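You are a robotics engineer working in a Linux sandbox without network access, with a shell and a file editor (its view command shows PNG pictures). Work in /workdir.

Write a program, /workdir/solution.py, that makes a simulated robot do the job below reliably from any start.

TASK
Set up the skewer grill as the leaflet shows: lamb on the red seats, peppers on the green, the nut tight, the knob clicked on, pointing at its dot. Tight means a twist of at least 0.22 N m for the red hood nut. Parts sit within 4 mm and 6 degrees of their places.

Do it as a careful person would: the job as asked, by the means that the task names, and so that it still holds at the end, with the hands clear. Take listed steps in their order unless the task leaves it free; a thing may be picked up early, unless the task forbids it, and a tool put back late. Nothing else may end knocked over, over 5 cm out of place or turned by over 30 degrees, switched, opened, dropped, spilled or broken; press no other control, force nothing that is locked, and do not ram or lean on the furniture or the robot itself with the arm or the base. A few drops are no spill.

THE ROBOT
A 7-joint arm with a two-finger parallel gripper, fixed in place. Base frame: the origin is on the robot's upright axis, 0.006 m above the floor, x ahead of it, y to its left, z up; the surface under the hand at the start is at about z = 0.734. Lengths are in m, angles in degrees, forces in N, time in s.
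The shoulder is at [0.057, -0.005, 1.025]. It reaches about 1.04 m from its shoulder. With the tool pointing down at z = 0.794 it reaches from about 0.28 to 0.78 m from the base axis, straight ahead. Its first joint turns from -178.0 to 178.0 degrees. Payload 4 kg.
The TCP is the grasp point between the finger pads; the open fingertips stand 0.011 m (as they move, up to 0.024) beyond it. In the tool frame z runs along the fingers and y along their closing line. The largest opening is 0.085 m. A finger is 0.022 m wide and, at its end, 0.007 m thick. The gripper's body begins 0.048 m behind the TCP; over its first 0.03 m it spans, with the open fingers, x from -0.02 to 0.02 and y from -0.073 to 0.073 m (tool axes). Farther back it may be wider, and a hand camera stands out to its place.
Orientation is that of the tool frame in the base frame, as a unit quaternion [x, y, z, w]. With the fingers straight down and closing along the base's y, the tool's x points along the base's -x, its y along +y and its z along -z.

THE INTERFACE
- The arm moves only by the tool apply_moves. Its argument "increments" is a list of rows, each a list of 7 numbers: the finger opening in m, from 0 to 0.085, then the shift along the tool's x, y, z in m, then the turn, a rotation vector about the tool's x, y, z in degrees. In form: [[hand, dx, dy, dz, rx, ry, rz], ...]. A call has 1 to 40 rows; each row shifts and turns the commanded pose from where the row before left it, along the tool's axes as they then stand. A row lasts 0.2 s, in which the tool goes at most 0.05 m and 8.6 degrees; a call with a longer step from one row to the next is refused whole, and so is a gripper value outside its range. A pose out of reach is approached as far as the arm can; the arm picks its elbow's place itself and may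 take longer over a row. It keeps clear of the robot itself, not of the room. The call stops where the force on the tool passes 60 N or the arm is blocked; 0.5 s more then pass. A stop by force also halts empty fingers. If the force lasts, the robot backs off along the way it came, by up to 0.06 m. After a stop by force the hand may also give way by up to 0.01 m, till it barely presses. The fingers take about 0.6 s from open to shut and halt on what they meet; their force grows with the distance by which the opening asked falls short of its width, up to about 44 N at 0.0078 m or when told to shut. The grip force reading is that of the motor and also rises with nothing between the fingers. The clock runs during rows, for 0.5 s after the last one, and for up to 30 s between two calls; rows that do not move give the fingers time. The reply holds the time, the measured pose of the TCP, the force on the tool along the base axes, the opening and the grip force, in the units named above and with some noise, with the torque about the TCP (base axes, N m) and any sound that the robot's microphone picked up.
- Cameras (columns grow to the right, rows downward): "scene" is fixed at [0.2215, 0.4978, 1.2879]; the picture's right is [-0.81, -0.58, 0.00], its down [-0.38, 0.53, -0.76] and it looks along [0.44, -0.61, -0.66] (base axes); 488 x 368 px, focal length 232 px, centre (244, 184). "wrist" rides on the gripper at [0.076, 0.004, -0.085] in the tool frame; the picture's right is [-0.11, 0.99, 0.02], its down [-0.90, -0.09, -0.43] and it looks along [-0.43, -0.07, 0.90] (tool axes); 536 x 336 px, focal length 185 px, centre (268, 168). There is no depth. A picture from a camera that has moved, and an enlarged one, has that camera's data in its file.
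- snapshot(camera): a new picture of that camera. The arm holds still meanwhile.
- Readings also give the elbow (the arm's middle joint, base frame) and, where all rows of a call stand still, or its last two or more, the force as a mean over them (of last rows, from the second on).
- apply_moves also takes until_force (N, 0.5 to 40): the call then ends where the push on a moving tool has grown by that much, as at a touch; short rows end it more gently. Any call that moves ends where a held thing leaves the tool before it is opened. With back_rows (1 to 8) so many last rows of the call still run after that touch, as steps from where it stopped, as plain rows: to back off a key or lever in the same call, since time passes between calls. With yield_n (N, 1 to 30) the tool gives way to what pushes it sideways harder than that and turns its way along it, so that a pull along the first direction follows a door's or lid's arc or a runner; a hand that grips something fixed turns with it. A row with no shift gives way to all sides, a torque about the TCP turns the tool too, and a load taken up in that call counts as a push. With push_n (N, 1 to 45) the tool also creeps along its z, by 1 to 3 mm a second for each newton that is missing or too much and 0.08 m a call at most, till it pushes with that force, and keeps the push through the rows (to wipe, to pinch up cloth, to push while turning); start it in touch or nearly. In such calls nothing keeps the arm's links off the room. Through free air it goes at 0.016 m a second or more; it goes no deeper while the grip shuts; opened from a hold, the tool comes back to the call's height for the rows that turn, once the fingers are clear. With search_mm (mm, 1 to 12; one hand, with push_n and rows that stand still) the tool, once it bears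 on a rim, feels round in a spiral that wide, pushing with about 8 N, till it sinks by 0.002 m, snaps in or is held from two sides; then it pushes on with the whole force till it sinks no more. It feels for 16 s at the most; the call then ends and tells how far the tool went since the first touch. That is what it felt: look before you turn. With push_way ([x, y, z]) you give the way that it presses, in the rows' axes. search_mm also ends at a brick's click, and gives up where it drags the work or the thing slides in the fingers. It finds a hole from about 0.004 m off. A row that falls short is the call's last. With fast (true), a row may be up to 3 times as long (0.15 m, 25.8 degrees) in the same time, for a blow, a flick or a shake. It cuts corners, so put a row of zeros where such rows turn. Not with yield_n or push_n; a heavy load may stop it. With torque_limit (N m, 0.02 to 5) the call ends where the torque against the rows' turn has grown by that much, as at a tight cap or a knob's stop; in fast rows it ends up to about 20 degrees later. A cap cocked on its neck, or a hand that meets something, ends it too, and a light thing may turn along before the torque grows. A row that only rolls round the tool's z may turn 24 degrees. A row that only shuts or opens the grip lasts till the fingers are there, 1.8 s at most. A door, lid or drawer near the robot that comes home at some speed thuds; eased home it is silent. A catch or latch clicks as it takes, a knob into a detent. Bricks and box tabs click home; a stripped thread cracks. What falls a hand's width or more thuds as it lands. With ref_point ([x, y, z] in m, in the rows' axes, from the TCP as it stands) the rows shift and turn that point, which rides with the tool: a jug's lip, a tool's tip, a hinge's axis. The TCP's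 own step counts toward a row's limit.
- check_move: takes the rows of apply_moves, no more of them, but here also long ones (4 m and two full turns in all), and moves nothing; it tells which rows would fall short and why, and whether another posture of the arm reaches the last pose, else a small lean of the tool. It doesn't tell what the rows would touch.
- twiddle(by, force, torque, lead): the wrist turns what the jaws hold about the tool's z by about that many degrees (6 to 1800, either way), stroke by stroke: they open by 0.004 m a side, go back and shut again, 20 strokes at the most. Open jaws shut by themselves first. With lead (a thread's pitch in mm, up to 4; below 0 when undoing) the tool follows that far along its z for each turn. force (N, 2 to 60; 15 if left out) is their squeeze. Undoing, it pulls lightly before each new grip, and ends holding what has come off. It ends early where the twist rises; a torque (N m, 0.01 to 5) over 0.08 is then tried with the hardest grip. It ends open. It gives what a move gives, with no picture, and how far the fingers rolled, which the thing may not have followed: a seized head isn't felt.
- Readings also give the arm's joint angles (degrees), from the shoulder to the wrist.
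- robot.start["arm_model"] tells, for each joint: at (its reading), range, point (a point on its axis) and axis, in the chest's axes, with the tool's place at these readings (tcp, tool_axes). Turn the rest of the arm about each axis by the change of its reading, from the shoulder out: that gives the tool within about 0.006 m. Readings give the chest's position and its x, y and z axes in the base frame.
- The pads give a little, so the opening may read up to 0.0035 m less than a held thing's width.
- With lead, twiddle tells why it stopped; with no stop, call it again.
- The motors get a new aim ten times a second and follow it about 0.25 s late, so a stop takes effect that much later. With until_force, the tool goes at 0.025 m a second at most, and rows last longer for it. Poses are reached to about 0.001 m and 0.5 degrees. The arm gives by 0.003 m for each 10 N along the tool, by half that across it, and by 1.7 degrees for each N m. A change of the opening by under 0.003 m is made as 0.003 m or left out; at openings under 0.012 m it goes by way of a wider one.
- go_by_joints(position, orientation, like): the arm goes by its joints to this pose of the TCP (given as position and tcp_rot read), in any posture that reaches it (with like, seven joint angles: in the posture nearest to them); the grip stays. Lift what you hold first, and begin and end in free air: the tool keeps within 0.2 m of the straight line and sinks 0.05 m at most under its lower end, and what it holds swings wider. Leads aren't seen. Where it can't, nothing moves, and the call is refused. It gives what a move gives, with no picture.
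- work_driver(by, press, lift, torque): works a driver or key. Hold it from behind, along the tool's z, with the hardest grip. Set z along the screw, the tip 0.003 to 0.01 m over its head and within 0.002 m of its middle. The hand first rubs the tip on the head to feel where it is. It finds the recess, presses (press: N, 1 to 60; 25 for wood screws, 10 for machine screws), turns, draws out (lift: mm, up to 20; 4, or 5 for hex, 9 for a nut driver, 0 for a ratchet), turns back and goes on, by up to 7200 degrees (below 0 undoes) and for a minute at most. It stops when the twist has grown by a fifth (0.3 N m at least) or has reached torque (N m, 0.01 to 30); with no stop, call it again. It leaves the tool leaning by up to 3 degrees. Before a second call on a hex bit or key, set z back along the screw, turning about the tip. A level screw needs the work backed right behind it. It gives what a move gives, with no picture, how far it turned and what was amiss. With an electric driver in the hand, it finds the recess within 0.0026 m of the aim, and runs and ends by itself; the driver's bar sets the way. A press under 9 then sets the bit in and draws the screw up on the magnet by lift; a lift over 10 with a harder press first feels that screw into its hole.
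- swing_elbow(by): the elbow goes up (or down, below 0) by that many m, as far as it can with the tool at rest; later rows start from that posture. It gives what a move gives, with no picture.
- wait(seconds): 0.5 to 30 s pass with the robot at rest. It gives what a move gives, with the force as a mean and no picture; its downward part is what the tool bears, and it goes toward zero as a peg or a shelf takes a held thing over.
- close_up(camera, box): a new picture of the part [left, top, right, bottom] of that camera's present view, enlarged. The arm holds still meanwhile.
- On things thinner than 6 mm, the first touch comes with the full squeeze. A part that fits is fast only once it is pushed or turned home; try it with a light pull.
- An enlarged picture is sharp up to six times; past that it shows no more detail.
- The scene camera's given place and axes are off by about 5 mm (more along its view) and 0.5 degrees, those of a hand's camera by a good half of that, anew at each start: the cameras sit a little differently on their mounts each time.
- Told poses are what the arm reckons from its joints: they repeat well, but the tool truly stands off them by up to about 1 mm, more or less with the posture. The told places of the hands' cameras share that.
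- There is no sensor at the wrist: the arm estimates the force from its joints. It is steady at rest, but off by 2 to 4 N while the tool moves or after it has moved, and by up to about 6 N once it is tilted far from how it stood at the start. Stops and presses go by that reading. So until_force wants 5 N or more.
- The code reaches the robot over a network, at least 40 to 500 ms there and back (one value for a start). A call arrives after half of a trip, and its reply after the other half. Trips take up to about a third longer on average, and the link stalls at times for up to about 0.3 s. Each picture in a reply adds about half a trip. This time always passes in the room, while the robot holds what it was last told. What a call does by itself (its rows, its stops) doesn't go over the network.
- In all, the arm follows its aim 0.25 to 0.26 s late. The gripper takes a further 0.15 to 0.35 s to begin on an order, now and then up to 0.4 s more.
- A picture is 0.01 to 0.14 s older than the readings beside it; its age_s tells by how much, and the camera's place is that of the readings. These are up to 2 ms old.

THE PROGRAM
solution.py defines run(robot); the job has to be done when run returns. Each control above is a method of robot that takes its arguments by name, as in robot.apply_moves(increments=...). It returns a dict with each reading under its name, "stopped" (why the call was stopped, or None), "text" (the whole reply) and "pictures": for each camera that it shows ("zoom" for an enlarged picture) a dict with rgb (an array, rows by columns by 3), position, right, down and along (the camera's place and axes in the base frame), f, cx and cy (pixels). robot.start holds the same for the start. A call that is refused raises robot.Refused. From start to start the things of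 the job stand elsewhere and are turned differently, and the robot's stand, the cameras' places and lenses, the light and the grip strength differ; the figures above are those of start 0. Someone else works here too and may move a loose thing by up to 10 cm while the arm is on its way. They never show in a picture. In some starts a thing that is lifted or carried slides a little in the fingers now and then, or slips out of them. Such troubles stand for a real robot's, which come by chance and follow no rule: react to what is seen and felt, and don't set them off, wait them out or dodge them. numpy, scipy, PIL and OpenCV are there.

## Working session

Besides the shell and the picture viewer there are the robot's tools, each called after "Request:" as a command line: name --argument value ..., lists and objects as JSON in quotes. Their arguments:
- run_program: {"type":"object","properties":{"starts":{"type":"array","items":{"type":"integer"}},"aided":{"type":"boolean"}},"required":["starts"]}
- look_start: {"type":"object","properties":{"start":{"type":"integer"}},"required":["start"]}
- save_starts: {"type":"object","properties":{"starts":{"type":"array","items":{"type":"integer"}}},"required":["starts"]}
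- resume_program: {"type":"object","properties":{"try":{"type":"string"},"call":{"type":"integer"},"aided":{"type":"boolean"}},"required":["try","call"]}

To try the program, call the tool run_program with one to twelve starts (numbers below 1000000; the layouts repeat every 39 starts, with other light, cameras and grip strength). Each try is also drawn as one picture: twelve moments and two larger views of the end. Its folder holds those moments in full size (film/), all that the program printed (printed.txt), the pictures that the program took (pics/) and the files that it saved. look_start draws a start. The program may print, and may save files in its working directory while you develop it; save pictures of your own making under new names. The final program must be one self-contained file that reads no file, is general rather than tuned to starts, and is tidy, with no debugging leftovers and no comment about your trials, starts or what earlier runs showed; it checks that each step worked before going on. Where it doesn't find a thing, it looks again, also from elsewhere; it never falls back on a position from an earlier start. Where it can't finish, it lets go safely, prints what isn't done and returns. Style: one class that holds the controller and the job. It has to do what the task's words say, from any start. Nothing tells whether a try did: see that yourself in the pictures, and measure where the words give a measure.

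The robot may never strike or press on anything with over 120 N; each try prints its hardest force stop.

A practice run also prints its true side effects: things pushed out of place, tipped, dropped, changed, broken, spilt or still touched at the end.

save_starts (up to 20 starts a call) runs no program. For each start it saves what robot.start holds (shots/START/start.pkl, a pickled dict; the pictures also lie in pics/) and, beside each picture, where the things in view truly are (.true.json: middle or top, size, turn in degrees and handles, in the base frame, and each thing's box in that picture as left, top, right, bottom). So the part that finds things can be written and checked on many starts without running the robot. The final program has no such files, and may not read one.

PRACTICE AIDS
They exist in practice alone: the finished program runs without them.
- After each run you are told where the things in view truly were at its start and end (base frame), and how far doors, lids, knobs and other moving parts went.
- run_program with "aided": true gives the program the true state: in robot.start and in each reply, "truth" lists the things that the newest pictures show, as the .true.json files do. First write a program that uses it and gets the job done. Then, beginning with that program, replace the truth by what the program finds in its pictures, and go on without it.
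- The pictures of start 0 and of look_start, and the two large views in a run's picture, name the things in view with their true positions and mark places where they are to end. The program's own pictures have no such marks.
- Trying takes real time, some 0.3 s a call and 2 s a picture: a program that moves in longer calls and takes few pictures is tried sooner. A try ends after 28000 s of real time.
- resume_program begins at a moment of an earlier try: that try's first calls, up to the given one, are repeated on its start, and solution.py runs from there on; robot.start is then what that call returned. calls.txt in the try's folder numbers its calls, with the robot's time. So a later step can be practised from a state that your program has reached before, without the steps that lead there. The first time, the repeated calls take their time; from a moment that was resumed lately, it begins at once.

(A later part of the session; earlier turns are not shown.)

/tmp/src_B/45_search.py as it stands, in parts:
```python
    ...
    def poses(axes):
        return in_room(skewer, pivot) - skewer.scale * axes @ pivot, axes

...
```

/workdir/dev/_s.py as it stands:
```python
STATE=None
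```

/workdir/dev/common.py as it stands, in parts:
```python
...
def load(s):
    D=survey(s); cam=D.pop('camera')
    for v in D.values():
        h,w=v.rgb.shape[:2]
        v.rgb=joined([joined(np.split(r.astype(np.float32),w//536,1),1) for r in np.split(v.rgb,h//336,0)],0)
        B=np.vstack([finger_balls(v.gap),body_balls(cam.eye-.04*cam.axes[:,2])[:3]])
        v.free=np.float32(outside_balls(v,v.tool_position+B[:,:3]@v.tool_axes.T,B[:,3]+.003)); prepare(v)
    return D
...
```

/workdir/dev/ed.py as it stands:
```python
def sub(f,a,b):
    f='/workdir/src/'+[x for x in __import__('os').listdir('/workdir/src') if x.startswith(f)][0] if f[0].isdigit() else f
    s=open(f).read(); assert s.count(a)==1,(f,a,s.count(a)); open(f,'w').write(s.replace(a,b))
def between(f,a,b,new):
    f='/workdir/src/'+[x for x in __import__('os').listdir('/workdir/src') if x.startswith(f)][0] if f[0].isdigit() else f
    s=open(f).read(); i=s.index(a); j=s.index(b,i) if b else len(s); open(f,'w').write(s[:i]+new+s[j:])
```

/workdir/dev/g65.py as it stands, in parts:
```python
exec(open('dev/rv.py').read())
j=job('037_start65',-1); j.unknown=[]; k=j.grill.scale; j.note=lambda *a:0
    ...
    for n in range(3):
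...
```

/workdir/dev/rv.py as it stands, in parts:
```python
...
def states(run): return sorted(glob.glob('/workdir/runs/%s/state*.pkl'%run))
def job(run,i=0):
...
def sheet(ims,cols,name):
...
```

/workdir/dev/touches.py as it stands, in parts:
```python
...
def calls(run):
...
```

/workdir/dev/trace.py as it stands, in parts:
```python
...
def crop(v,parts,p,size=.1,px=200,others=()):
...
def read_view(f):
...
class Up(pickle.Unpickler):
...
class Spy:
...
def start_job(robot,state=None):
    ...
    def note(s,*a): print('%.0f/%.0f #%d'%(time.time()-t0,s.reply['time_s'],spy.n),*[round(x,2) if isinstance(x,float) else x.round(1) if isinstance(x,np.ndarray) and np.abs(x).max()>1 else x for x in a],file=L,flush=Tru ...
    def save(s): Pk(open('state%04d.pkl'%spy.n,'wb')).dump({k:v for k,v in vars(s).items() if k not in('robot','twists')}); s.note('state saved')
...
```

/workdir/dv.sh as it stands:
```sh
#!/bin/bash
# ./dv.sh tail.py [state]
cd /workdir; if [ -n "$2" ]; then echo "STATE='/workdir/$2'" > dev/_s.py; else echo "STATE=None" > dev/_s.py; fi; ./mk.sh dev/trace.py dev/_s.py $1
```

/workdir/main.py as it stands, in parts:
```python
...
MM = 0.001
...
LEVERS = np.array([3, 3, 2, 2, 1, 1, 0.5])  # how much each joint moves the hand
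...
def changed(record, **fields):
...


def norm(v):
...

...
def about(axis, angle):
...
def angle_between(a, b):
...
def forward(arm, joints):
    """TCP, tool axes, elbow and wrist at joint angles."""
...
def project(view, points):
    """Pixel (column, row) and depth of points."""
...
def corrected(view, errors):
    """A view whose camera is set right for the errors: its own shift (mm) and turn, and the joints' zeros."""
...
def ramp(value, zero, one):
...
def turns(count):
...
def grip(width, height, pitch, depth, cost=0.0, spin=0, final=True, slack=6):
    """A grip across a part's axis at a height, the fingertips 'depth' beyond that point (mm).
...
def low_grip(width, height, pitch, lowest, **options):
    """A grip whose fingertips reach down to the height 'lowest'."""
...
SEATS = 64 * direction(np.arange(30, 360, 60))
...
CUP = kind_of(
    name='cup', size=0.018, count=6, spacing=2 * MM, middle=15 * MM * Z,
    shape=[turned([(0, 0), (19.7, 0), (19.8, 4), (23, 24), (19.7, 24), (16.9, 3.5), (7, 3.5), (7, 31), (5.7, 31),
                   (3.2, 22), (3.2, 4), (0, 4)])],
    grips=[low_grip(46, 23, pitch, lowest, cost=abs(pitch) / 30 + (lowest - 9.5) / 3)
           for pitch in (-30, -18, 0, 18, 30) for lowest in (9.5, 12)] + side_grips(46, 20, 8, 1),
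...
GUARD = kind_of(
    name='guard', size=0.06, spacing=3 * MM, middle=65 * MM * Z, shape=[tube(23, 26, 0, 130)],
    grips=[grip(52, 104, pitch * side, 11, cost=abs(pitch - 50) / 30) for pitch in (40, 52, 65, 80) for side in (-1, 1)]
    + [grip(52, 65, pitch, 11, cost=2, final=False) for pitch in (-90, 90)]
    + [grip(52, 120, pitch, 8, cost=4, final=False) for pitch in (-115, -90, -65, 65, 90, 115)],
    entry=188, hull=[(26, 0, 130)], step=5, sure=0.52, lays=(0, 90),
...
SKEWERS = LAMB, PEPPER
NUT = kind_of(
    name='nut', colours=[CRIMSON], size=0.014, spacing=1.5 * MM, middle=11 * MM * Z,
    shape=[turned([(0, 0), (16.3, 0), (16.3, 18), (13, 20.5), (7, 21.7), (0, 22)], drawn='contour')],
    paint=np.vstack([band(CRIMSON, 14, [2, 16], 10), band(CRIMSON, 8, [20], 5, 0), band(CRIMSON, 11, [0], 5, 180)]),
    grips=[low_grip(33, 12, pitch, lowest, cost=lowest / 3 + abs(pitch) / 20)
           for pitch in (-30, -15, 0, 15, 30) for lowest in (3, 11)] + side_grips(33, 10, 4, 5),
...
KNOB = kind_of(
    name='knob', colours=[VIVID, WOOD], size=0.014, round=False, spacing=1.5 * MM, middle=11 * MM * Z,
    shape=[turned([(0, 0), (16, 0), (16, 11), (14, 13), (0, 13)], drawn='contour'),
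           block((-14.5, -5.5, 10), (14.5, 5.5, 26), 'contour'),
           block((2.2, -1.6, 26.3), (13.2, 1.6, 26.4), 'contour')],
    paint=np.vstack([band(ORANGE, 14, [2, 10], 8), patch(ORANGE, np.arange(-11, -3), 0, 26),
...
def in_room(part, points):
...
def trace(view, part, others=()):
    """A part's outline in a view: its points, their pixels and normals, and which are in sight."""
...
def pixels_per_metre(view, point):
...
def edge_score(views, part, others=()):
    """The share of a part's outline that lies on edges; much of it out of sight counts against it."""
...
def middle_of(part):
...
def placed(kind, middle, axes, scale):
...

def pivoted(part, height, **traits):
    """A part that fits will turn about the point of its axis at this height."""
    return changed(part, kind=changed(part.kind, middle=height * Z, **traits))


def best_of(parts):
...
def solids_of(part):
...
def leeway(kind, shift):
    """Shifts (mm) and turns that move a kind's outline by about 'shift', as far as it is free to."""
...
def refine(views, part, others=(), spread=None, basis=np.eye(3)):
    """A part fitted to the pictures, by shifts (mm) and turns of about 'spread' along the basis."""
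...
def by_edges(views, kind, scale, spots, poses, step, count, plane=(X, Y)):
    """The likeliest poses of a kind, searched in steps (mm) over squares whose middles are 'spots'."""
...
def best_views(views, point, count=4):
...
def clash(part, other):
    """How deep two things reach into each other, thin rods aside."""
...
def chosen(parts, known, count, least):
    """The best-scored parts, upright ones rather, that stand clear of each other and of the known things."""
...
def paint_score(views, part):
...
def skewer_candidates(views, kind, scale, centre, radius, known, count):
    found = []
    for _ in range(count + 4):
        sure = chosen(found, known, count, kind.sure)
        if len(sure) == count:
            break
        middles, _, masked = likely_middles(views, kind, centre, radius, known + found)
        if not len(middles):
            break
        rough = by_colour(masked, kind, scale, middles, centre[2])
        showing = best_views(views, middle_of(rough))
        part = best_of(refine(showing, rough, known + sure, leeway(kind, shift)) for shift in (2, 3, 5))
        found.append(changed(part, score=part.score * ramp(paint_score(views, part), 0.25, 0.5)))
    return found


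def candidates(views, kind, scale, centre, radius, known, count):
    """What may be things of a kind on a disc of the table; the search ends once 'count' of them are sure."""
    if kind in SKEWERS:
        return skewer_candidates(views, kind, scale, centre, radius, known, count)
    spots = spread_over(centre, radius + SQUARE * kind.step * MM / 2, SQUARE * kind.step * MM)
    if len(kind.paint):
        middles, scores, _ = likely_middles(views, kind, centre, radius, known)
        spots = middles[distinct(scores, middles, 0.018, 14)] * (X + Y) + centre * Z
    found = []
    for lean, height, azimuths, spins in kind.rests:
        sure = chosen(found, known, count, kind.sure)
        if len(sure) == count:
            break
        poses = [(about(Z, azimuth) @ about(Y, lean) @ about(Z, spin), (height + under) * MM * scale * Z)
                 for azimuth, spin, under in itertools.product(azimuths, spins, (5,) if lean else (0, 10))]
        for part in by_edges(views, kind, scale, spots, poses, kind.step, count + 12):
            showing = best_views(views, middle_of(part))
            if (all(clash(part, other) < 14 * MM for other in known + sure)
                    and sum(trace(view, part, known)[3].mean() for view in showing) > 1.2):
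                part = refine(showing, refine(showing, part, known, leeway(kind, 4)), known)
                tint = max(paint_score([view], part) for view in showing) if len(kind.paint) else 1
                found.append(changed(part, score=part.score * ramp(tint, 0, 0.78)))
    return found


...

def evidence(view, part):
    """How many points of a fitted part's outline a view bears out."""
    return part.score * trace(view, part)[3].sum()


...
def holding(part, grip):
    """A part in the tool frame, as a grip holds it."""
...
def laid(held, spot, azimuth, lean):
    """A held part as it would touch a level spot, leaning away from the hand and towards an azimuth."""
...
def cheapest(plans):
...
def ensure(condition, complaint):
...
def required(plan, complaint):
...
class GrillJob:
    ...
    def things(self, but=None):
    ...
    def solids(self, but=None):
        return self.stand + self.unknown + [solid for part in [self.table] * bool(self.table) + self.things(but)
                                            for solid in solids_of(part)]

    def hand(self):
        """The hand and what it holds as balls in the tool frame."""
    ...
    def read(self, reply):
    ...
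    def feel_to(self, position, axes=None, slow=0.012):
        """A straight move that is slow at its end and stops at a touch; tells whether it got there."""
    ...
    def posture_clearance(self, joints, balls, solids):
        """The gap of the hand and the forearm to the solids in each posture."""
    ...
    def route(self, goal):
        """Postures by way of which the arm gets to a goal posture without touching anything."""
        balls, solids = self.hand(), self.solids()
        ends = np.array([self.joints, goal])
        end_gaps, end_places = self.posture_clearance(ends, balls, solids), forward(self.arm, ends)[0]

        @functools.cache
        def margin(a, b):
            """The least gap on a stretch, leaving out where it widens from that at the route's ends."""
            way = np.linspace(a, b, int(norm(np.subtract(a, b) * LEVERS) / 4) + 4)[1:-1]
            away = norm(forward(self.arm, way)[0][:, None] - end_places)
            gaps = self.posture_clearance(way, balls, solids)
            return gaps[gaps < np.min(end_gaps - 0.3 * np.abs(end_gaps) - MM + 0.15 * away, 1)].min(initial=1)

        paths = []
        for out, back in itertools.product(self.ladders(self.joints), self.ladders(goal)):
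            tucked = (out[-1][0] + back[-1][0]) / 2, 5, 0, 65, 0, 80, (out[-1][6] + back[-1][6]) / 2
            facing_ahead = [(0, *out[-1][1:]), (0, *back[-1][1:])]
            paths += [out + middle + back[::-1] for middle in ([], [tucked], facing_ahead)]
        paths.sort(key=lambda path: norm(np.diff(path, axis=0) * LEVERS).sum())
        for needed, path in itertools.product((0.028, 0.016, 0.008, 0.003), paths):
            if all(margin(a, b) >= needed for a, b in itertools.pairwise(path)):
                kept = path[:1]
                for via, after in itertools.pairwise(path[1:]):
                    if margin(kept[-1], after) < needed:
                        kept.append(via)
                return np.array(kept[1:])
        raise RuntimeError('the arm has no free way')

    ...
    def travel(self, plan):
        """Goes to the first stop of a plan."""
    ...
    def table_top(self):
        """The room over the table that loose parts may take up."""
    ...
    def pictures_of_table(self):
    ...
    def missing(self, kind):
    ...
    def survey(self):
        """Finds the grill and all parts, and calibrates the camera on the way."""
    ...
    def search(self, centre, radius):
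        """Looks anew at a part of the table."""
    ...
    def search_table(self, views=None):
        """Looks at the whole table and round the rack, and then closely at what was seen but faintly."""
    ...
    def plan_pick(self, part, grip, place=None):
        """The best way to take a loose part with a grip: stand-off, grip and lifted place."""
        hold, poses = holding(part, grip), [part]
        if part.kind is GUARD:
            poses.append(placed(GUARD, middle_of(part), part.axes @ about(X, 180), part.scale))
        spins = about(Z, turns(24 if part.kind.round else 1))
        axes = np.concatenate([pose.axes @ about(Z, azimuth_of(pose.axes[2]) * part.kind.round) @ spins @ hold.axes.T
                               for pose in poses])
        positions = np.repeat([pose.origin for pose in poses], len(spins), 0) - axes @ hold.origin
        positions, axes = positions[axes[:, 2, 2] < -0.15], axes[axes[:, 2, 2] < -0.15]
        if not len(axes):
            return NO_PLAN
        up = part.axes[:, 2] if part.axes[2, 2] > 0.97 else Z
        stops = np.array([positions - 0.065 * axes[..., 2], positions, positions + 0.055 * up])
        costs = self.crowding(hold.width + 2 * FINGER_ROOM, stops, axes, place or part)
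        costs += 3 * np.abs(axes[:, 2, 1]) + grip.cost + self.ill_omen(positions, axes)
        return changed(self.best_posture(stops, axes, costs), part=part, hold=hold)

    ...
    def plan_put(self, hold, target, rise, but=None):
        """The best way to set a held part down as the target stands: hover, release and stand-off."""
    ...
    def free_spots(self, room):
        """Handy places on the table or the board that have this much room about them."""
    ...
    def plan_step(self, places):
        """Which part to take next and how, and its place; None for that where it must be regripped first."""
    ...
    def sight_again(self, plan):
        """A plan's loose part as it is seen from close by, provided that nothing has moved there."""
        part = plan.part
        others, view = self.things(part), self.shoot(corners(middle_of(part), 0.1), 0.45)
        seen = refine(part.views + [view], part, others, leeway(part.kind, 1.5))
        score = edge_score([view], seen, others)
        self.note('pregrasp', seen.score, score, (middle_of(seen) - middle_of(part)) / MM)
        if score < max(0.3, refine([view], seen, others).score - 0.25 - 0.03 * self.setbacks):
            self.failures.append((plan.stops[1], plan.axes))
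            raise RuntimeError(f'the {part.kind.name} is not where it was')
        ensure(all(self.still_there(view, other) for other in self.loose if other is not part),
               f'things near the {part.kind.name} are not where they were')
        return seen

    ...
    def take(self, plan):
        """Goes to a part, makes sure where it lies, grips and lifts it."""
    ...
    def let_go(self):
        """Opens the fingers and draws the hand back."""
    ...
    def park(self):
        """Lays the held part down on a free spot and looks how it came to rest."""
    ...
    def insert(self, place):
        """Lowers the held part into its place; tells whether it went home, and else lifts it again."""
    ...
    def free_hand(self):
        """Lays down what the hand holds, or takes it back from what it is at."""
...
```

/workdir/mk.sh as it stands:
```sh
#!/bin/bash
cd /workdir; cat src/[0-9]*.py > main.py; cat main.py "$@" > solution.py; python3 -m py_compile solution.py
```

```bash
cd /workdir && python - <<'EOF'
exec(open('dev/ed.py').read())
sub('35',"grip(52, 120, pitch, 8, cost=4","grip(52, 124, pitch, 8, cost=4")
EOF
./mk.sh; python dev/g65.py | head -12
cat > dev/flip.py <<'EOF'

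def run(robot):
    j,L=start_job(robot,STATE)
    try:
        if not j.places: j.survey()
        for kind,lean in ((KNOB,90),(NUT,90),(CUP,90),(KNOB,130),(NUT,135),(CUP,135)):
            try:
                places=[p for p in j.places if p.kind is kind]; j.regrips=0
                part=min((p for p in j.loose if p.kind is kind),key=lambda p:abs(norm(p.origin[:2])-.6))
                w,h={'knob':(32,8),'nut':(33,11),'cup':(46,20)}[kind.name]
                plan=cheapest(j.plan_pick(part,low_grip(w,h,p,1,spin=s)) for p in ((-60,) if lean>90 else (-45,40)) for s in (90,-90))
                j.note('FLIP',kind.name,lean,plan.cost); j.take(required(plan,'no flip pick'))
                plan=cheapest(changed(j.plan_put(j.held,t:=laid(j.held,s,a,lean),.05),part=t) for s in j.free_spots(.07)[:4] for a in turns(8))
                j.travel(required(plan,'no flip put')); j.feel_to(plan.stops[1]-2*MM*Z); j.let_go(); at=middle_of(plan.part); j.search(at,.1)
                for n in range(4):
                    others=[p for p in j.loose if p.kind is kind][:-1]; burden=j.burden
                    ensure(j.missing(kind)==0,'not found'); j.burden=lambda p:1000*any(p is o for o in others)
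                    plan=j.plan_step(places); del j.burden; required(plan,'no grip'); g=plan.hold.grip; j.save()
                    j.note('TRY',kind.name,'lean',angle_between(plan.part.axes[:,2],Z),'pitch',angle_between(-g.tool[:,2],Z)*np.sign(-g.tool[2,0]+1e-9),bool(plan.place))
                    if plan.place and plan.part.axes[2,2]>.8: break
                    j.take(plan); j.regrips+=1; j.park()
            except RuntimeError as e:
                j.note('MISHAP',e); j.free_hand(); j.search_table()
    except BaseException: traceback.print_exc(file=L)
    L.close()
EOF
./dv.sh dev/flip.py
```

```text
== 14 [0.718 0.223 0.76 ]
pick 13.9 h 124 pitch -65 final False False
 park 2.7 0.0 [0.435 0.357 0.807]
pick -11.5 h 104 pitch 40 final True True
== -30 [0.706 0.136 0.76 ]
pick 9.8 h 124 pitch 90 final False False
 park 16.8 0.0 [ 0.479 -0.329  0.797]
pick -11.7 h 104 pitch 52 final True True
== 60 [0.662 0.297 0.76 ]
pick 6.5 h 124 pitch -65 final False False
 park 2.0 0.0 [0.435 0.357 0.807]
pick -11.7 h 104 pitch 40 final True True
```

Request:
run_program --starts '[90,43]' --aided true

```text
start 90: the program ran to its end; ended at 743 s after 437 calls; force stops 0; side effects: none; picture: runs/038_start90/film.png
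truly, at the start (base frame, m): skewer grill middle [0.428, 0.075, 0.856], turned -69.0 degrees; drip cup middle [0.402, 0.238, 0.772], turned -104.0 degrees; drip cup middle [0.334, 0.325, 0.772], turned 87.0 degrees; drip cup middle [0.325, 0.249, 0.772], turned 170.0 degrees; drip cup middle [0.474, 0.402, 0.772], turned 24.0 degrees; drip cup middle [0.456, 0.311, 0.772], turned 26.0 degrees; drip cup middle [0.462, 0.23, 0.772], turned 77.0 degrees; lamb skewer middle [0.569, -0.083, 0.828], turned -78.0 degrees; pepper skewer middle [0.567, -0.215, 0.828], turned -65.0 degrees; lamb skewer middle [0.644, -0.12, 0.761], turned -27.0 degrees; pepper skewer middle [0.648, -0.252, 0.762], turned 3.0 degrees; lamb skewer middle [0.57, -0.17, 0.828], turned -89.0 degrees; pepper skewer middle [0.699, -0.275, 0.762], turned 141.0 degrees; heater guard middle [0.657, 0.387, 0.809], turned 136.0 degrees; grill hood middle [0.409, -0.149, 0.77], turned -167.0 degrees; red hood nut middle [0.573, 0.3, 0.767], turned 144.0 degrees
truly, at the end (base frame, m): skewer grill middle [0.428, 0.075, 0.856], turned -69.0 degrees; drip cup middle [0.405, 0.236, 0.772], turned -106.0 degrees; drip cup middle [0.339, 0.325, 0.772], turned 86.0 degrees; drip cup middle [0.481, 0.4, 0.772], turned -123.0 degrees; drip cup middle [0.461, 0.308, 0.772], turned 24.0 degrees; drip cup middle [0.464, 0.227, 0.772], turned 75.0 degrees; heater guard middle [0.657, 0.387, 0.809], turned 136.0 degrees; grill hood middle [0.409, -0.149, 0.77], turned -167.0 degrees; red hood nut middle [0.403, 0.463, 0.757], turned 166.0 degrees; orange timer knob middle [0.325, 0.489, 0.758], turned -11.0 degrees; white cutting board middle [0.467, 0.316, 0.751], turned -93.0 degrees

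start 43: the program ran to its end; ended at 1385 s after 686 calls; force stops 0; side effects: none; picture: runs/038_start43/film.png
truly, at the start (base frame, m): skewer grill middle [0.557, 0.019, 0.857], turned -119.0 degrees; drip cup middle [0.482, 0.349, 0.774], turned 159.0 degrees; drip cup middle [0.478, 0.221, 0.774], turned 64.0 degrees; drip cup middle [0.569, 0.312, 0.774], turned -168.0 degrees; drip cup middle [0.663, 0.387, 0.763], turned -86.0 degrees; drip cup middle [0.585, 0.259, 0.774], turned -130.0 degrees; drip cup middle [0.558, 0.164, 0.774], turned -99.0 degrees; lamb skewer middle [0.597, -0.168, 0.829], turned -114.0 degrees; pepper skewer middle [0.563, -0.246, 0.829], turned -114.0 degrees; lamb skewer middle [0.662, -0.236, 0.764], turned -5.0 degrees; pepper skewer middle [0.527, -0.324, 0.829], turned -114.0 degrees; lamb skewer middle [0.546, -0.285, 0.829], turned -114.0 degrees; pepper skewer middle [0.628, -0.364, 0.765], turned 121.0 degrees; heater guard middle [0.798, 0.313, 0.81], turned -133.0 degrees; grill hood middle [0.385, -0.163, 0.772], turned 47.0 degrees; red hood nut middle [0.631, 0.233, 0.77], turned 129.0 degrees
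truly, at the end (base frame, m): skewer grill middle [0.557, 0.019, 0.857], turned -119.0 degrees; drip cup middle [0.508, 0.438, 0.769], turned 125.0 degrees; drip cup middle [0.478, 0.221, 0.774], turned 64.0 degrees; drip cup middle [0.569, 0.312, 0.774], turned -168.0 degrees; drip cup middle [0.663, 0.387, 0.763], turned -86.0 degrees; drip cup middle [0.586, 0.259, 0.774], turned -130.0 degrees; drip cup middle [0.558, 0.164, 0.774], turned -107.0 degrees; lamb skewer middle [0.597, -0.168, 0.829], turned -114.0 degrees; pepper skewer middle [0.563, -0.246, 0.829], turned -114.0 degrees; lamb skewer middle [0.662, -0.236, 0.764], turned -5.0 degrees; pepper skewer middle [0.527, -0.324, 0.829], turned -114.0 degrees; lamb skewer middle [0.546, -0.285, 0.829], turned -114.0 degrees; pepper skewer middle [0.628, -0.364, 0.765], turned 121.0 degrees; heater guard middle [0.798, 0.313, 0.81], turned -133.0 degrees; grill hood middle [0.385, -0.163, 0.772], turned 47.0 degrees; red hood nut middle [0.482, 0.35, 0.77], turned 156.0 degrees
```

```bash
cd /workdir && python final.py; for s in 90 43; do echo == $s; grep -E "FLIP|TRY|MISHAP|found|Error|heard|left the|File" runs/038_start$s/log.txt | cut -d' ' -f2- | cut -c1-110; done
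```

```text
2142 lines; over 120: 0
== 90
#89 FLIP knob 90 1.28
#137 found knob [0.297 0.493 0.758] 0.64 125
#137 TRY knob lean 124.71 pitch -90.0 False
#181 found knob [0.326 0.489 0.755] 0.74 1
#181 TRY knob lean 0.94 pitch 0.0 True
#181 FLIP nut 90 0.36
#223 found nut [0.432 0.492 0.763] 0.69 89
#223 TRY nut lean 89.26 pitch 30.0 True
#269 found nut [0.404 0.463 0.756] 0.78 1
#269 TRY nut lean 0.65 pitch 0.0 True
#269 FLIP cup 90 0.33
#313 found cup [0.488 0.496 0.766] 0.68 83
#313 TRY cup lean 82.86 pitch 30.0 True
#360 found cup [0.473 0.404 0.771] 0.72 0
#360 TRY cup lean 0.02 pitch 18.0 True
#360 FLIP knob 130 inf
#360 MISHAP no flip pick
#421 found cup [0.473 0.404 0.771] 0.57 2
#421 FLIP nut 135 18.42
#436 MISHAP the nut was not gripped
 File "solution.py", line 2241, in run
   j.note('FLIP',kind.name,lean,plan.cost); j.take(required(plan,'no flip pick'))
 File "solution.py", line 1848, in take
 File "solution.py", line 1834, in grasp
   raise RuntimeError(f'the {plan.part.kind.name} was not gripped')
the nut was not gripped
 File "solution.py", line 2252, in run
   j.note('MISHAP',e); j.free_hand(); j.search_table()
 File "solution.py", line 1611, in search_table
 File "solution.py", line 1540, in pictures_of_table
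 File "solution.py", line 1533, in pictures_of
 File "solution.py", line 1479, in look
 File "solution.py", line 1475, in face
 File "solution.py", line 1410, in travel
 File "solution.py", line 1401, in swing_to
 File "solution.py", line 1401, in swing_to
 File "solution.py", line 1398, in swing_to
 File "solution.py", line 1388, in by_joints
 File "solution.py", line 1213, in ensure
   raise RuntimeError(complaint)
the arm was stopped on its way
== 43
#89 FLIP knob 90 0.9
#137 MISHAP not found
#197 found knob [0.681 0.312 0.768] 0.52 135
#221 found knob [0.681 0.31  0.772] 0.69 125
#221 FLIP nut 90 0.91
#227 MISHAP the nut is not where it was
#288 FLIP cup 90 0.67
#333 found cup [0.51  0.445 0.765] 0.47 98
#333 TRY cup lean 97.57 pitch -90.0 False
#339 MISHAP the cup is not where it was
#399 found cup [ 0.551 -0.048  0.797] 0.48 162
#399 FLIP knob 130 inf
#399 MISHAP no flip pick
#461 found cup [0.608 0.059 0.794] 0.41 177
#485 FLIP nut 135 10.27
#533 found nut [0.437 0.356 0.764] 0.66 90
#533 found cup [0.512 0.443 0.769] 0.47 97
#533 TRY nut lean 89.95 pitch 15.0 True
#581 found nut [0.483 0.351 0.774] 0.78 2
#581 TRY nut lean 1.67 pitch 0.0 True
#581 FLIP cup 135 1.45
#595 MISHAP no flip put
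#625 found cup [0.558 0.165 0.773] 0.76 0
#686 found cup [0.639 0.007 0.802] 0.55 175
```

```bash
cd /workdir && ./lg -a 421 440 038_start90 | grep -v File | cut -c1-200 | head -12; ./lg -a 105 137 038_start43 | cut -c1-150 | head; ./lg -a 221 227 038_start43 | cut -c1-150 | head -5;./lg -a 333 339 038_start43 | cut -c1-150 | head -5; python - <<'EOF'
exec(open('dev/rv.py').read())
run='038_start43'; j=job(run,'0333'); p=j.loose[-1]
vs=p.views+[read_view('runs/%s/view0339.pkl'%run)]
ims=[crop(v,[p],middle_of(p),.09,260) for v in vs]+[crop(v,[],middle_of(p),.09,260) for v in vs]
vs,p0,o,a,k,p=Up('runs/%s/fit0227_0.pkl'%run).load(); ims+=[crop(v,[p],middle_of(p),.12,260) for v in vs]
sheet(ims,5,'a')
EOF
```

```text
== 038_start90 887/740 refused 0
#421 found cup [0.473 0.404 0.771] 0.57 2
#421 FLIP nut 135 18.42
#429 pregrasp 0.72 0.74 [-0.005 -0.648 0.98]
call 431 apply_moves {'stopped': 'touch'} F [-0.3, 1.9, 7.0]
call 433 apply_moves {'stopped': 'touch'} F [-0.2, -0.1, 7.1]
#436 MISHAP the nut was not gripped
call 437 go_by_joints {'stopped': 'the arm was blocked (hand on something outside); the commanded pose is now the measured one', 'stops so far': 1} F [-0.5, -3.5, 5.4]
j.note('FLIP',kind.name,lean,plan.cost); j.take(required(plan,'no flip pick'))
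self.grasp(plan, position, axes)
raise RuntimeError(f'the {plan.part.kind.name} was not gripped')
RuntimeError: the nut was not gripped
== 038_start43 1882/1382 refused 0
#137 MISHAP not found
== 038_start43 1882/1382 refused 0
#221 found knob [0.681 0.31 0.772] 0.69 125
#221 FLIP nut 90 0.91
#227 pregrasp 0.73 0.54 [-0.107 -0.04 0.036]
#227 MISHAP the nut is not where it was
== 038_start43 1882/1382 refused 0
#333 found cup [0.51 0.445 0.765] 0.47 98
#333 TRY cup lean 97.57 pitch -90.0 False
#339 pregrasp 0.4 0.23 [-0.043 0.1 -0.013]
#339 MISHAP the cup is not where it was
```

View /workdir/v/a.png

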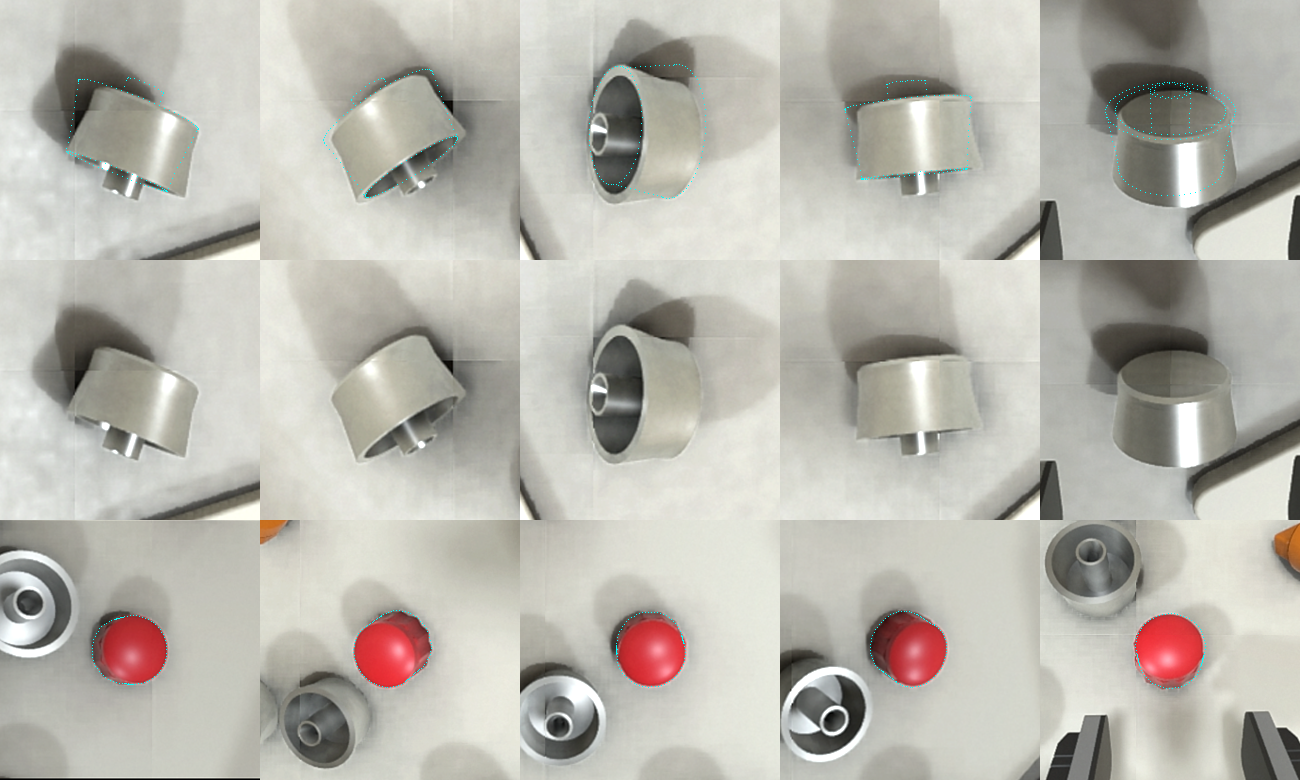

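```bash
cd /workdir && cat > /tmp/b.py <<'EOF'
exec(open('dev/rv.py').read()); sys.path.insert(0,'/workdir/dev'); from touches import calls
import re; np.set_printoptions(precision=3)
run='038_start90'; j=job(run,-1); C={c['n']:c for c in calls(run)}; j.held=None
for n in range(422,440):
    if n in C:
        c=C[n]; g=lambda k:eval(re.search(k+r': (.*)',c['text'])[1])
        j.read({'joint angles':c['q'],'position':c['p'],'tcp_rot':g('tcp_rot'),'finger_gap':g('finger_gap')})
        print(n,j.position,j.axes[:,2],j.axes[:,0],j.joints.round(),[(t.kind.name,round(d[0]*1000)) for t in j.things()+[j.table] if (d:=j.posture_clearance(j.joints[None],j.hand(),solids_of(t)))<.025])
EOF
python /tmp/b.py; grep -E "^# 437" runs/038_start90/texts.txt; python - <<'EOF'
import cv2
cv2.imwrite('/workdir/v/a.png',cv2.imread('/workdir/runs/038_start90/film.png')[400:])
EOF
```

```text
422 [0.783 0.206 1.054] [ 0.835  0.219 -0.504] [ 0.435 -0.825  0.361] [  8.  33. -14.  91. -65.  -8.   4.] []
423 [0.329 0.477 0.929] [ 0.852 -0.15  -0.501] [ 0.472 -0.195  0.86 ] [  73.   51.  -28.   89. -103.  -90.   32.] []
424 [0.329 0.477 0.798] [ 0.852 -0.158 -0.499] [ 0.47  -0.189  0.862] [ 73.  66. -29.  88. -96. -89.  20.] [('knob', 14)]
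425 [0.329 0.477 0.798] [ 0.851 -0.158 -0.501] [ 0.472 -0.19   0.861] [ 73.  66. -29.  88. -96. -89.  20.] [('knob', 12)]
430 [0.347 0.474 0.789] [ 0.851 -0.165 -0.498] [ 0.475 -0.162  0.865] [ 71.  67. -28.  88. -95. -88.  22.] [('knob', 13), ('table', 22)]
431 [0.365 0.471 0.779] [ 0.851 -0.168 -0.498] [ 0.474 -0.163  0.865] [ 70.  68. -27.  88. -94. -86.  22.] [('knob', 8), ('nut', 15), ('table', 12)]
432 [0.365 0.471 0.779] [ 0.852 -0.168 -0.496] [ 0.472 -0.163  0.866] [ 70.  68. -27.  88. -94. -86.  22.] [('knob', 8), ('nut', 14), ('table', 12)]
433 [0.365 0.471 0.779] [ 0.852 -0.167 -0.496] [ 0.473 -0.161  0.866] [ 70.  68. -27.  88. -94. -86.  22.] [('knob', 8), ('nut', 15), ('table', 12)]
434 [0.365 0.471 0.779] [ 0.852 -0.165 -0.496] [ 0.473 -0.162  0.866] [ 70.  68. -26.  88. -94. -86.  22.] [('knob', 8), ('nut', 15), ('table', 12)]
435 [0.365 0.471 0.779] [ 0.852 -0.168 -0.496] [ 0.472 -0.163  0.866] [ 70.  68. -26.  88. -94. -86.  22.] [('knob', 9), ('nut', 15), ('table', 13)]
436 [0.329 0.477 0.798] [ 0.851 -0.168 -0.498] [ 0.472 -0.172  0.864] [ 73.  66. -28.  87. -97. -89.  22.] [('knob', 12)]
437 [0.305 0.648 0.841] [ 0.594  0.417 -0.688] [ 0.748 -0.601  0.282] [ 64.  56. -34.  90. -81. -54.  -6.] [('table', -7)]
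# 437 go_by_joints {'position': [0.26402812696107963, 0.7583919683063115, 0.9535768726946211]} 
```

View /workdir/v/a.png

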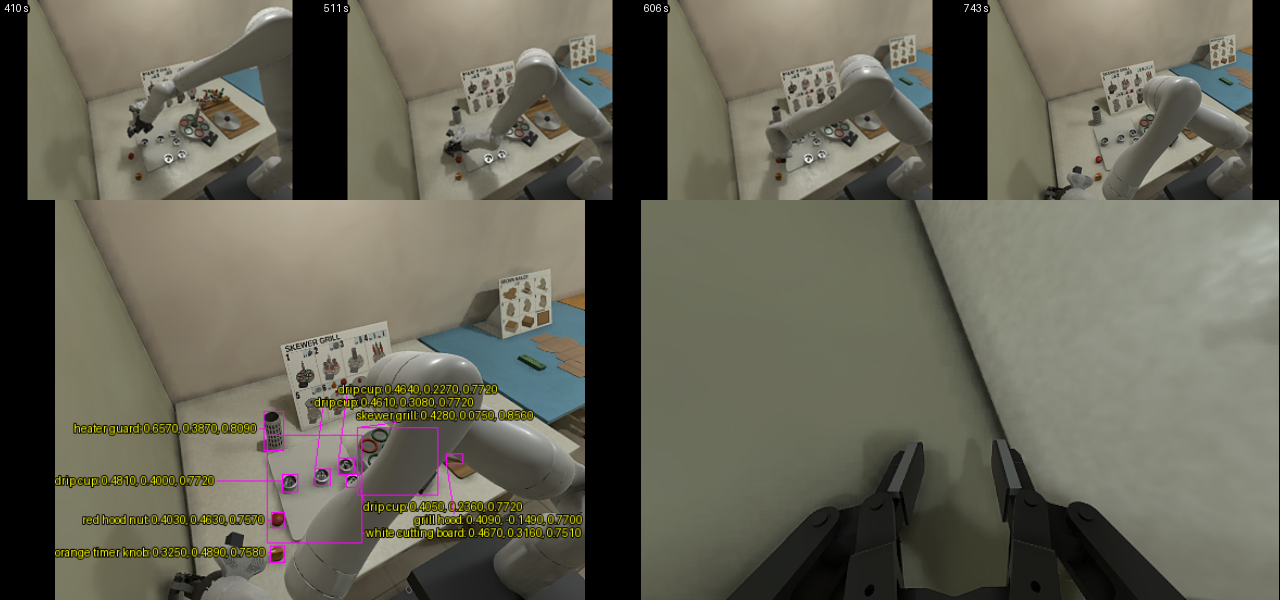

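```bash
cd /workdir && cat > /tmp/e.py <<'EOF'
exec(open('dev/ed.py').read())
sub('50',"return self.stand + self.unknown + [solid","return self.unknown + self.stand + [solid")
between('50',"        ends = np.array([self.joints, goal])\n","        paths = []",'''
        def gaps_at(joints):
            """The gaps to the room that may hold things, and those to the known things."""
            return np.array([self.posture_clearance(joints, balls, group)
                             for group in (self.unknown, solids[len(self.unknown):])])

        ends = np.array([self.joints, goal])
        end_gaps, end_places = gaps_at(ends)[:, None], forward(self.arm, ends)[0]

        @functools.cache
        def margin(a, b):
            """The least gap on a stretch, leaving out where it widens from that at the route's ends."""
            way = np.linspace(a, b, int(norm(np.subtract(a, b) * LEVERS) / 4) + 4)[1:-1]
            gaps, away = gaps_at(way), norm(forward(self.arm, way)[0][:, None] - end_places)
            return gaps[gaps < np.min(end_gaps - 0.3 * np.abs(end_gaps) - MM + 0.15 * away, -1)].min(initial=1)

''')
sub('45',"""                part = refine(showing, refine(showing, part, known, leeway(kind, 4)), known)
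""","""                part = refine(showing, part, known, leeway(kind, 4))
                if part.axes[2, 2] < 0.7 and part.score > 0.3:
                    part = best_of([part, refine(showing, turned_over(part), known, leeway(kind, 5))])
                part = refine(showing, part, known)
""")
sub('45',"def pivoted(",'''def turned_over(part):
    return placed(part.kind, middle_of(part), part.axes @ about(X, 180), part.scale)


def pivoted(''')
sub('65',"""        hold, poses = holding(part, grip), [part]
        if part.kind is GUARD:
            poses.append(placed(GUARD, middle_of(part), part.axes @ about(X, 180), part.scale))
""","""        hold, poses = holding(part, grip), [part, turned_over(part)] if part.kind is GUARD else [part]
""")
sub('45',"def evidence(",'''def apparent_shift(view, part, other):
    """How far the ends of a part lie, in a picture, from those of another pose of it."""
    ends = np.outer((0, 2), part.kind.middle)
    pixels = project(view, in_room(part, ends))[0] - project(view, in_room(other, ends))[0]
    return norm(pixels).max() / pixels_per_metre(view, middle_of(part))


def evidence(''')
sub('70',"""        score = edge_score([view], seen, others)
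""","""        score, alone = edge_score([view], seen, others), refine([view], seen, others)
""")
sub('70',"        if score < max(0.3, refine([view], seen, others).score - 0.25 - 0.03 * self.setbacks):","""        shifted = alone.score > score + 0.25 + 0.03 * self.setbacks and apparent_shift(view, seen, alone) > 2 * MM
        if score < 0.3 or shifted:""")
EOF
python /tmp/e.py; sed -n '/def detect/,/def survey/p' src/60_survey.py; ls runs/038_start43/view0[34]* | tr '\n' ' ' | sed 's/runs.038_start43.view//g'; ls runs/038_start43/state*
```

```text
    def detect(self, views, centre, radius, least=0.8):
        """Takes stock of a disc of the table and of the grill there: forgets what is gone, finds what is missing."""
        for part in [part for part in self.loose if norm((middle_of(part) - centre)[:2]) < radius]:
            self.forget(part)
            seen = refine(best_views(views, middle_of(part)), part, self.things())
            if seen.score > max(0.9 * part.kind.sure, 0.8 * part.score) and self.missing(part.kind) > 0:
                self.remember(seen, views)
        levels = [(np.append(centre[:2], self.grill.origin[2]), radius + 0.04)]
        if self.places and norm((centre - self.grill.origin)[:2]) < radius + 0.14:
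            levels.append((in_room(self.grill, (0.02, 0, 0.034)), 0.13))
            levels += [(part.origin + 0.012 * Z, 0.08) for part in self.fitted() if part.kind is HOOD]
        for level, kind in itertools.product(levels, PARTS):
            if self.missing(kind) > 0:
                known = self.things() + [changed(self.table, kind=BEFORE_THE_TABLE)]
                found = candidates(views, kind, self.grill.scale, *level, known, self.missing(kind))
                for part in chosen(found, known, self.missing(kind), least * kind.sure):
                    self.remember(part, views)
                    self.note('found', kind.name, middle_of(part), part.score, round(angle_between(part.axes[:, 2], Z))) if self.places else 0

    def survey(self):
0300.pkl 0315.pkl 0321.pkl 0327.pkl 0333.pkl 0339.pkl 0345.pkl 0351.pkl 0357.pkl 0363.pkl 0369.pkl 0375.pkl 0381.pkl 0387.pkl 0393.pkl 0399.pkl 0406.pkl 0412.pkl 0418.pkl 0425.pkl 0431.pkl 0437.pkl 0443.pkl 0449.pkl 0455.pkl 0461.pkl 0467.pkl 0473.pkl 0479.pkl 0485.pkl 0492.pkl 0499.pkl runs/038_start43/state0333.pkl
runs/038_start43/state0533.pkl
runs/038_start43/state0581.pkl
```

```bash
cd /workdir && cat > /tmp/e.py <<'EOF'
exec(open('dev/ed.py').read())
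sub('60',"""                for part in chosen(found, known, self.missing(kind), least * kind.sure):
""","""                found = [part for part in found if not self.is_a_seat(part)]
                for part in chosen(found, known, self.missing(kind), least * kind.sure):
""")
sub('60',"    def detect(",'''    def is_a_seat(self, part):
        """Whether what looks like an upturned cup is just the ring of an empty seat."""
        offsets = in_room(self.grill, SEATS * MM) - middle_of(part)
        return part.kind is CUP and part.axes[2, 2] < -0.8 and norm(offsets[:, :2]).min() < 12 * MM

    def detect(''')
EOF
python /tmp/e.py; ./mk.sh; cat > /tmp/t.py <<'EOF'
exec(open('dev/rv.py').read()); np.set_printoptions(precision=3)
run='038_start43'
for ns,r in (((315,321,327,333),.1),(range(345,400,6),.6),((406,412,418,425,431,437,443,449,455,461),.6)):
    j=job(run,'0333'); p=j.loose.pop(); vs=[read_view('runs/%s/view%04d.pkl'%(run,n)) for n in ns]; t=time.time()
    j.detect(vs,middle_of(p) if r<.2 else in_room(j.table,-.23*X),r,.6); print('done',time.time()-t,j.missing(CUP))
EOF
python /tmp/t.py; cat > /tmp/b2.py <<'EOF'
exec(open('/tmp/b.py').read().replace('range(422,440)','[436]'))
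j.unknown=[j.table_top()]
def travel(p):
    t=time.time(); r=j.route(p.joints); print(r.round(),time.time()-t)
    P=[j.joints,*r,p.joints]; print([j.posture_clearance(np.linspace(a,b,30),j.hand(),j.solids()[1:]).min() for a,b in itertools.pairwise(P)]); raise SystemExit
j.travel=travel; j.pictures_of_table()
EOF
python /tmp/b2.py
```

```text
found cup [0.508 0.439 0.769] 0.6542152039621133 82
done 23.972193002700806 0
done 147.65029048919678 1
done 147.59185194969177 1
436 [0.329 0.477 0.798] [ 0.851 -0.168 -0.498] [ 0.472 -0.172  0.864] [ 73.  66. -28.  87. -97. -89.  22.] [('knob', 12)]
[[   0.   44.  -28.   84. -107.  -94.   43.]
 [   0.   21.  -30.   59.   39.  109.  -76.]] 2.802873134613037
[0.012248025751407033, 0.03, 0.03]
```

```bash
cd /workdir && cat > /tmp/e.py <<'EOF'
exec(open('dev/ed.py').read())
between('45',"        for part in by_edges(views, kind, scale, spots, poses, kind.step","    return found\n\n\ndef find_grill",'''        rough = by_edges(views, kind, scale, spots, poses, kind.step, 60)
        for part in itertools.islice(filter(plausible, rough), count + 12):
            showing = best_views(views, middle_of(part))
            part = refine(showing, part, known, leeway(kind, 4))
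            if part.axes[2, 2] < 0.7 and part.score > 0.3:
                part = best_of([part, refine(showing, turned_over(part), known, leeway(kind, 5))])
            part = refine(showing, part, known)
            tint = max(paint_score([view], part) for view in showing) if len(kind.paint) else 1
            found.append(changed(part, score=part.score * ramp(tint, 0, 0.78)))
''')
sub('45',"""    if kind in SKEWERS:
        return skewer_candidates(""","""    def plausible(part):
        return (all(clash(part, other) < 14 * MM for other in known + sure)
                and sum(trace(view, part, known)[3].mean() for view in best_views(views, middle_of(part))) > 1.2)

    if kind in SKEWERS:
        return skewer_candidates(""")
EOF
python /tmp/e.py; ./mk.sh; cat > dev/resurvey.py <<'EOF'
exec(open('dev/rv.py').read())
import os
runs=[r for r in sorted(os.listdir('runs')) if '027'<=r[:3]<='034' and len(states(r))>2 and states(r)[0].endswith('0000.pkl')][::-1]
for run in runs[int(sys.argv[1])::2]:
    j=job(run,1); fs=sorted(glob.glob('runs/%s/view*.pkl'%run)); vs=[corrected(read_view(f),j.errors) for f in fs[2:8]+fs[12:16]]
    old=j.loose; j.loose=[]; j.places=[]; t=time.time(); j.detect(vs,in_room(j.table,-.23*X),.6,.6)
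    d=[(p.kind.name,round(min(norm(middle_of(p)-middle_of(o)) for o in old if o.kind is p.kind)/MM),round(p.score,2)) for p in j.loose]
    print(run,len(old),len(j.loose),'%.0fs'%(time.time()-t),[x for x in d if x[1]>3],flush=True)
EOF
python /tmp/t.py & timeout 560 python dev/resurvey.py 0; wait
```

```text
034_start87 16 16 78s []
034_start78 16 16 82s []
034_start72 16 16 76s []
found cup [0.508 0.439 0.769] 0.6542152039621133 82
done 33.823107957839966 0
found cup [0.508 0.44  0.769] 0.49730988054425707 85
done 139.62269520759583 0
found cup [0.508 0.44  0.769] 0.5212092927119325 84
done 110.93680739402771 0
033_start75 16 16 191s []
033_start71 16 16 69s []
```

```bash
cd /workdir && python final.py && wc -l solution.py && head -60 solution.py
```

```text
2169 lines; over 120: 0
2168 solution.py
"""Sets up the skewer grill: cups, guard, skewers, hood, then nut and knob.

Every part is found by fitting a model of its shape to several pictures of the
hand camera, which is first calibrated on the grill. Grips and ways are planned
against a model of the hand and of all that was seen. Each step is checked by
sight or touch, and done again if it failed. Lengths are in metres and angles in
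degrees; shapes are given at nominal size and scaled by the measured grill.
"""
import functools
import itertools
from types import SimpleNamespace as Record

import cv2
import numpy as np
from scipy import ndimage
from scipy.spatial.transform import Rotation

MM = 0.001
X, Y, Z = np.eye(3)
GREEN, RED, RED_OR_GREEN, YELLOW, VIVID, CRIMSON, ORANGE, WOOD, PALE, DARK = range(10)
OPEN = 0.085                # the fingers' widest opening
FINGER_ROOM = 0.006         # left on each side of a part before it is gripped
TOUCH = 6                   # N, the force that counts as a touch
TIGHT = 0.4                 # N m, the twist asked for plus the noise of its reading
THREAD_LEAD = 1.25 * MM
NUT_REST = 226.3 * MM * Z   # where the nut lies on its stud, in the grill's frame
NUT_SEAT = 218.8 * MM * Z   # where it bears on the hood
TABLE_HEIGHT = 0.74         # roughly; it serves only to aim the first pictures
SQUARE = 20                 # steps along the side of a square that is searched at once
REGRIP = 12                 # the planner's cost of laying a part down to grip it anew
PATIENCE = 18               # attempts in a row without progress before the job is given up
LEVERS = np.array([3, 3, 2, 2, 1, 1, 0.5])  # how much each joint moves the hand
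NO_PLAN = Record(cost=np.inf)

# Stances of the camera: azimuth from the robot's side, and lean from the upright.
FROM_THE_FRONT = (-65, 30), (180, 5), (65, 30)
FROM_CLOSE_BY = (-60, 32), (0, 15), (60, 32)
FROM_ALL_ROUND = (0, 33), (-100, 36), (180, 22), (100, 36)


# ---------------------------------------------------------------- geometry

def changed(record, **fields):
    return Record(**{**vars(record), **fields})


def norm(v):
    return np.sqrt(np.sum(np.square(v), axis=-1))


def unit(v):
    return v / np.maximum(norm(v), 1e-12)[..., None]


def dot(a, b):
    return np.sum(a * b, axis=-1)


def apply(matrix, v):
    return np.einsum('...ij,...j->...i', matrix, v)
```

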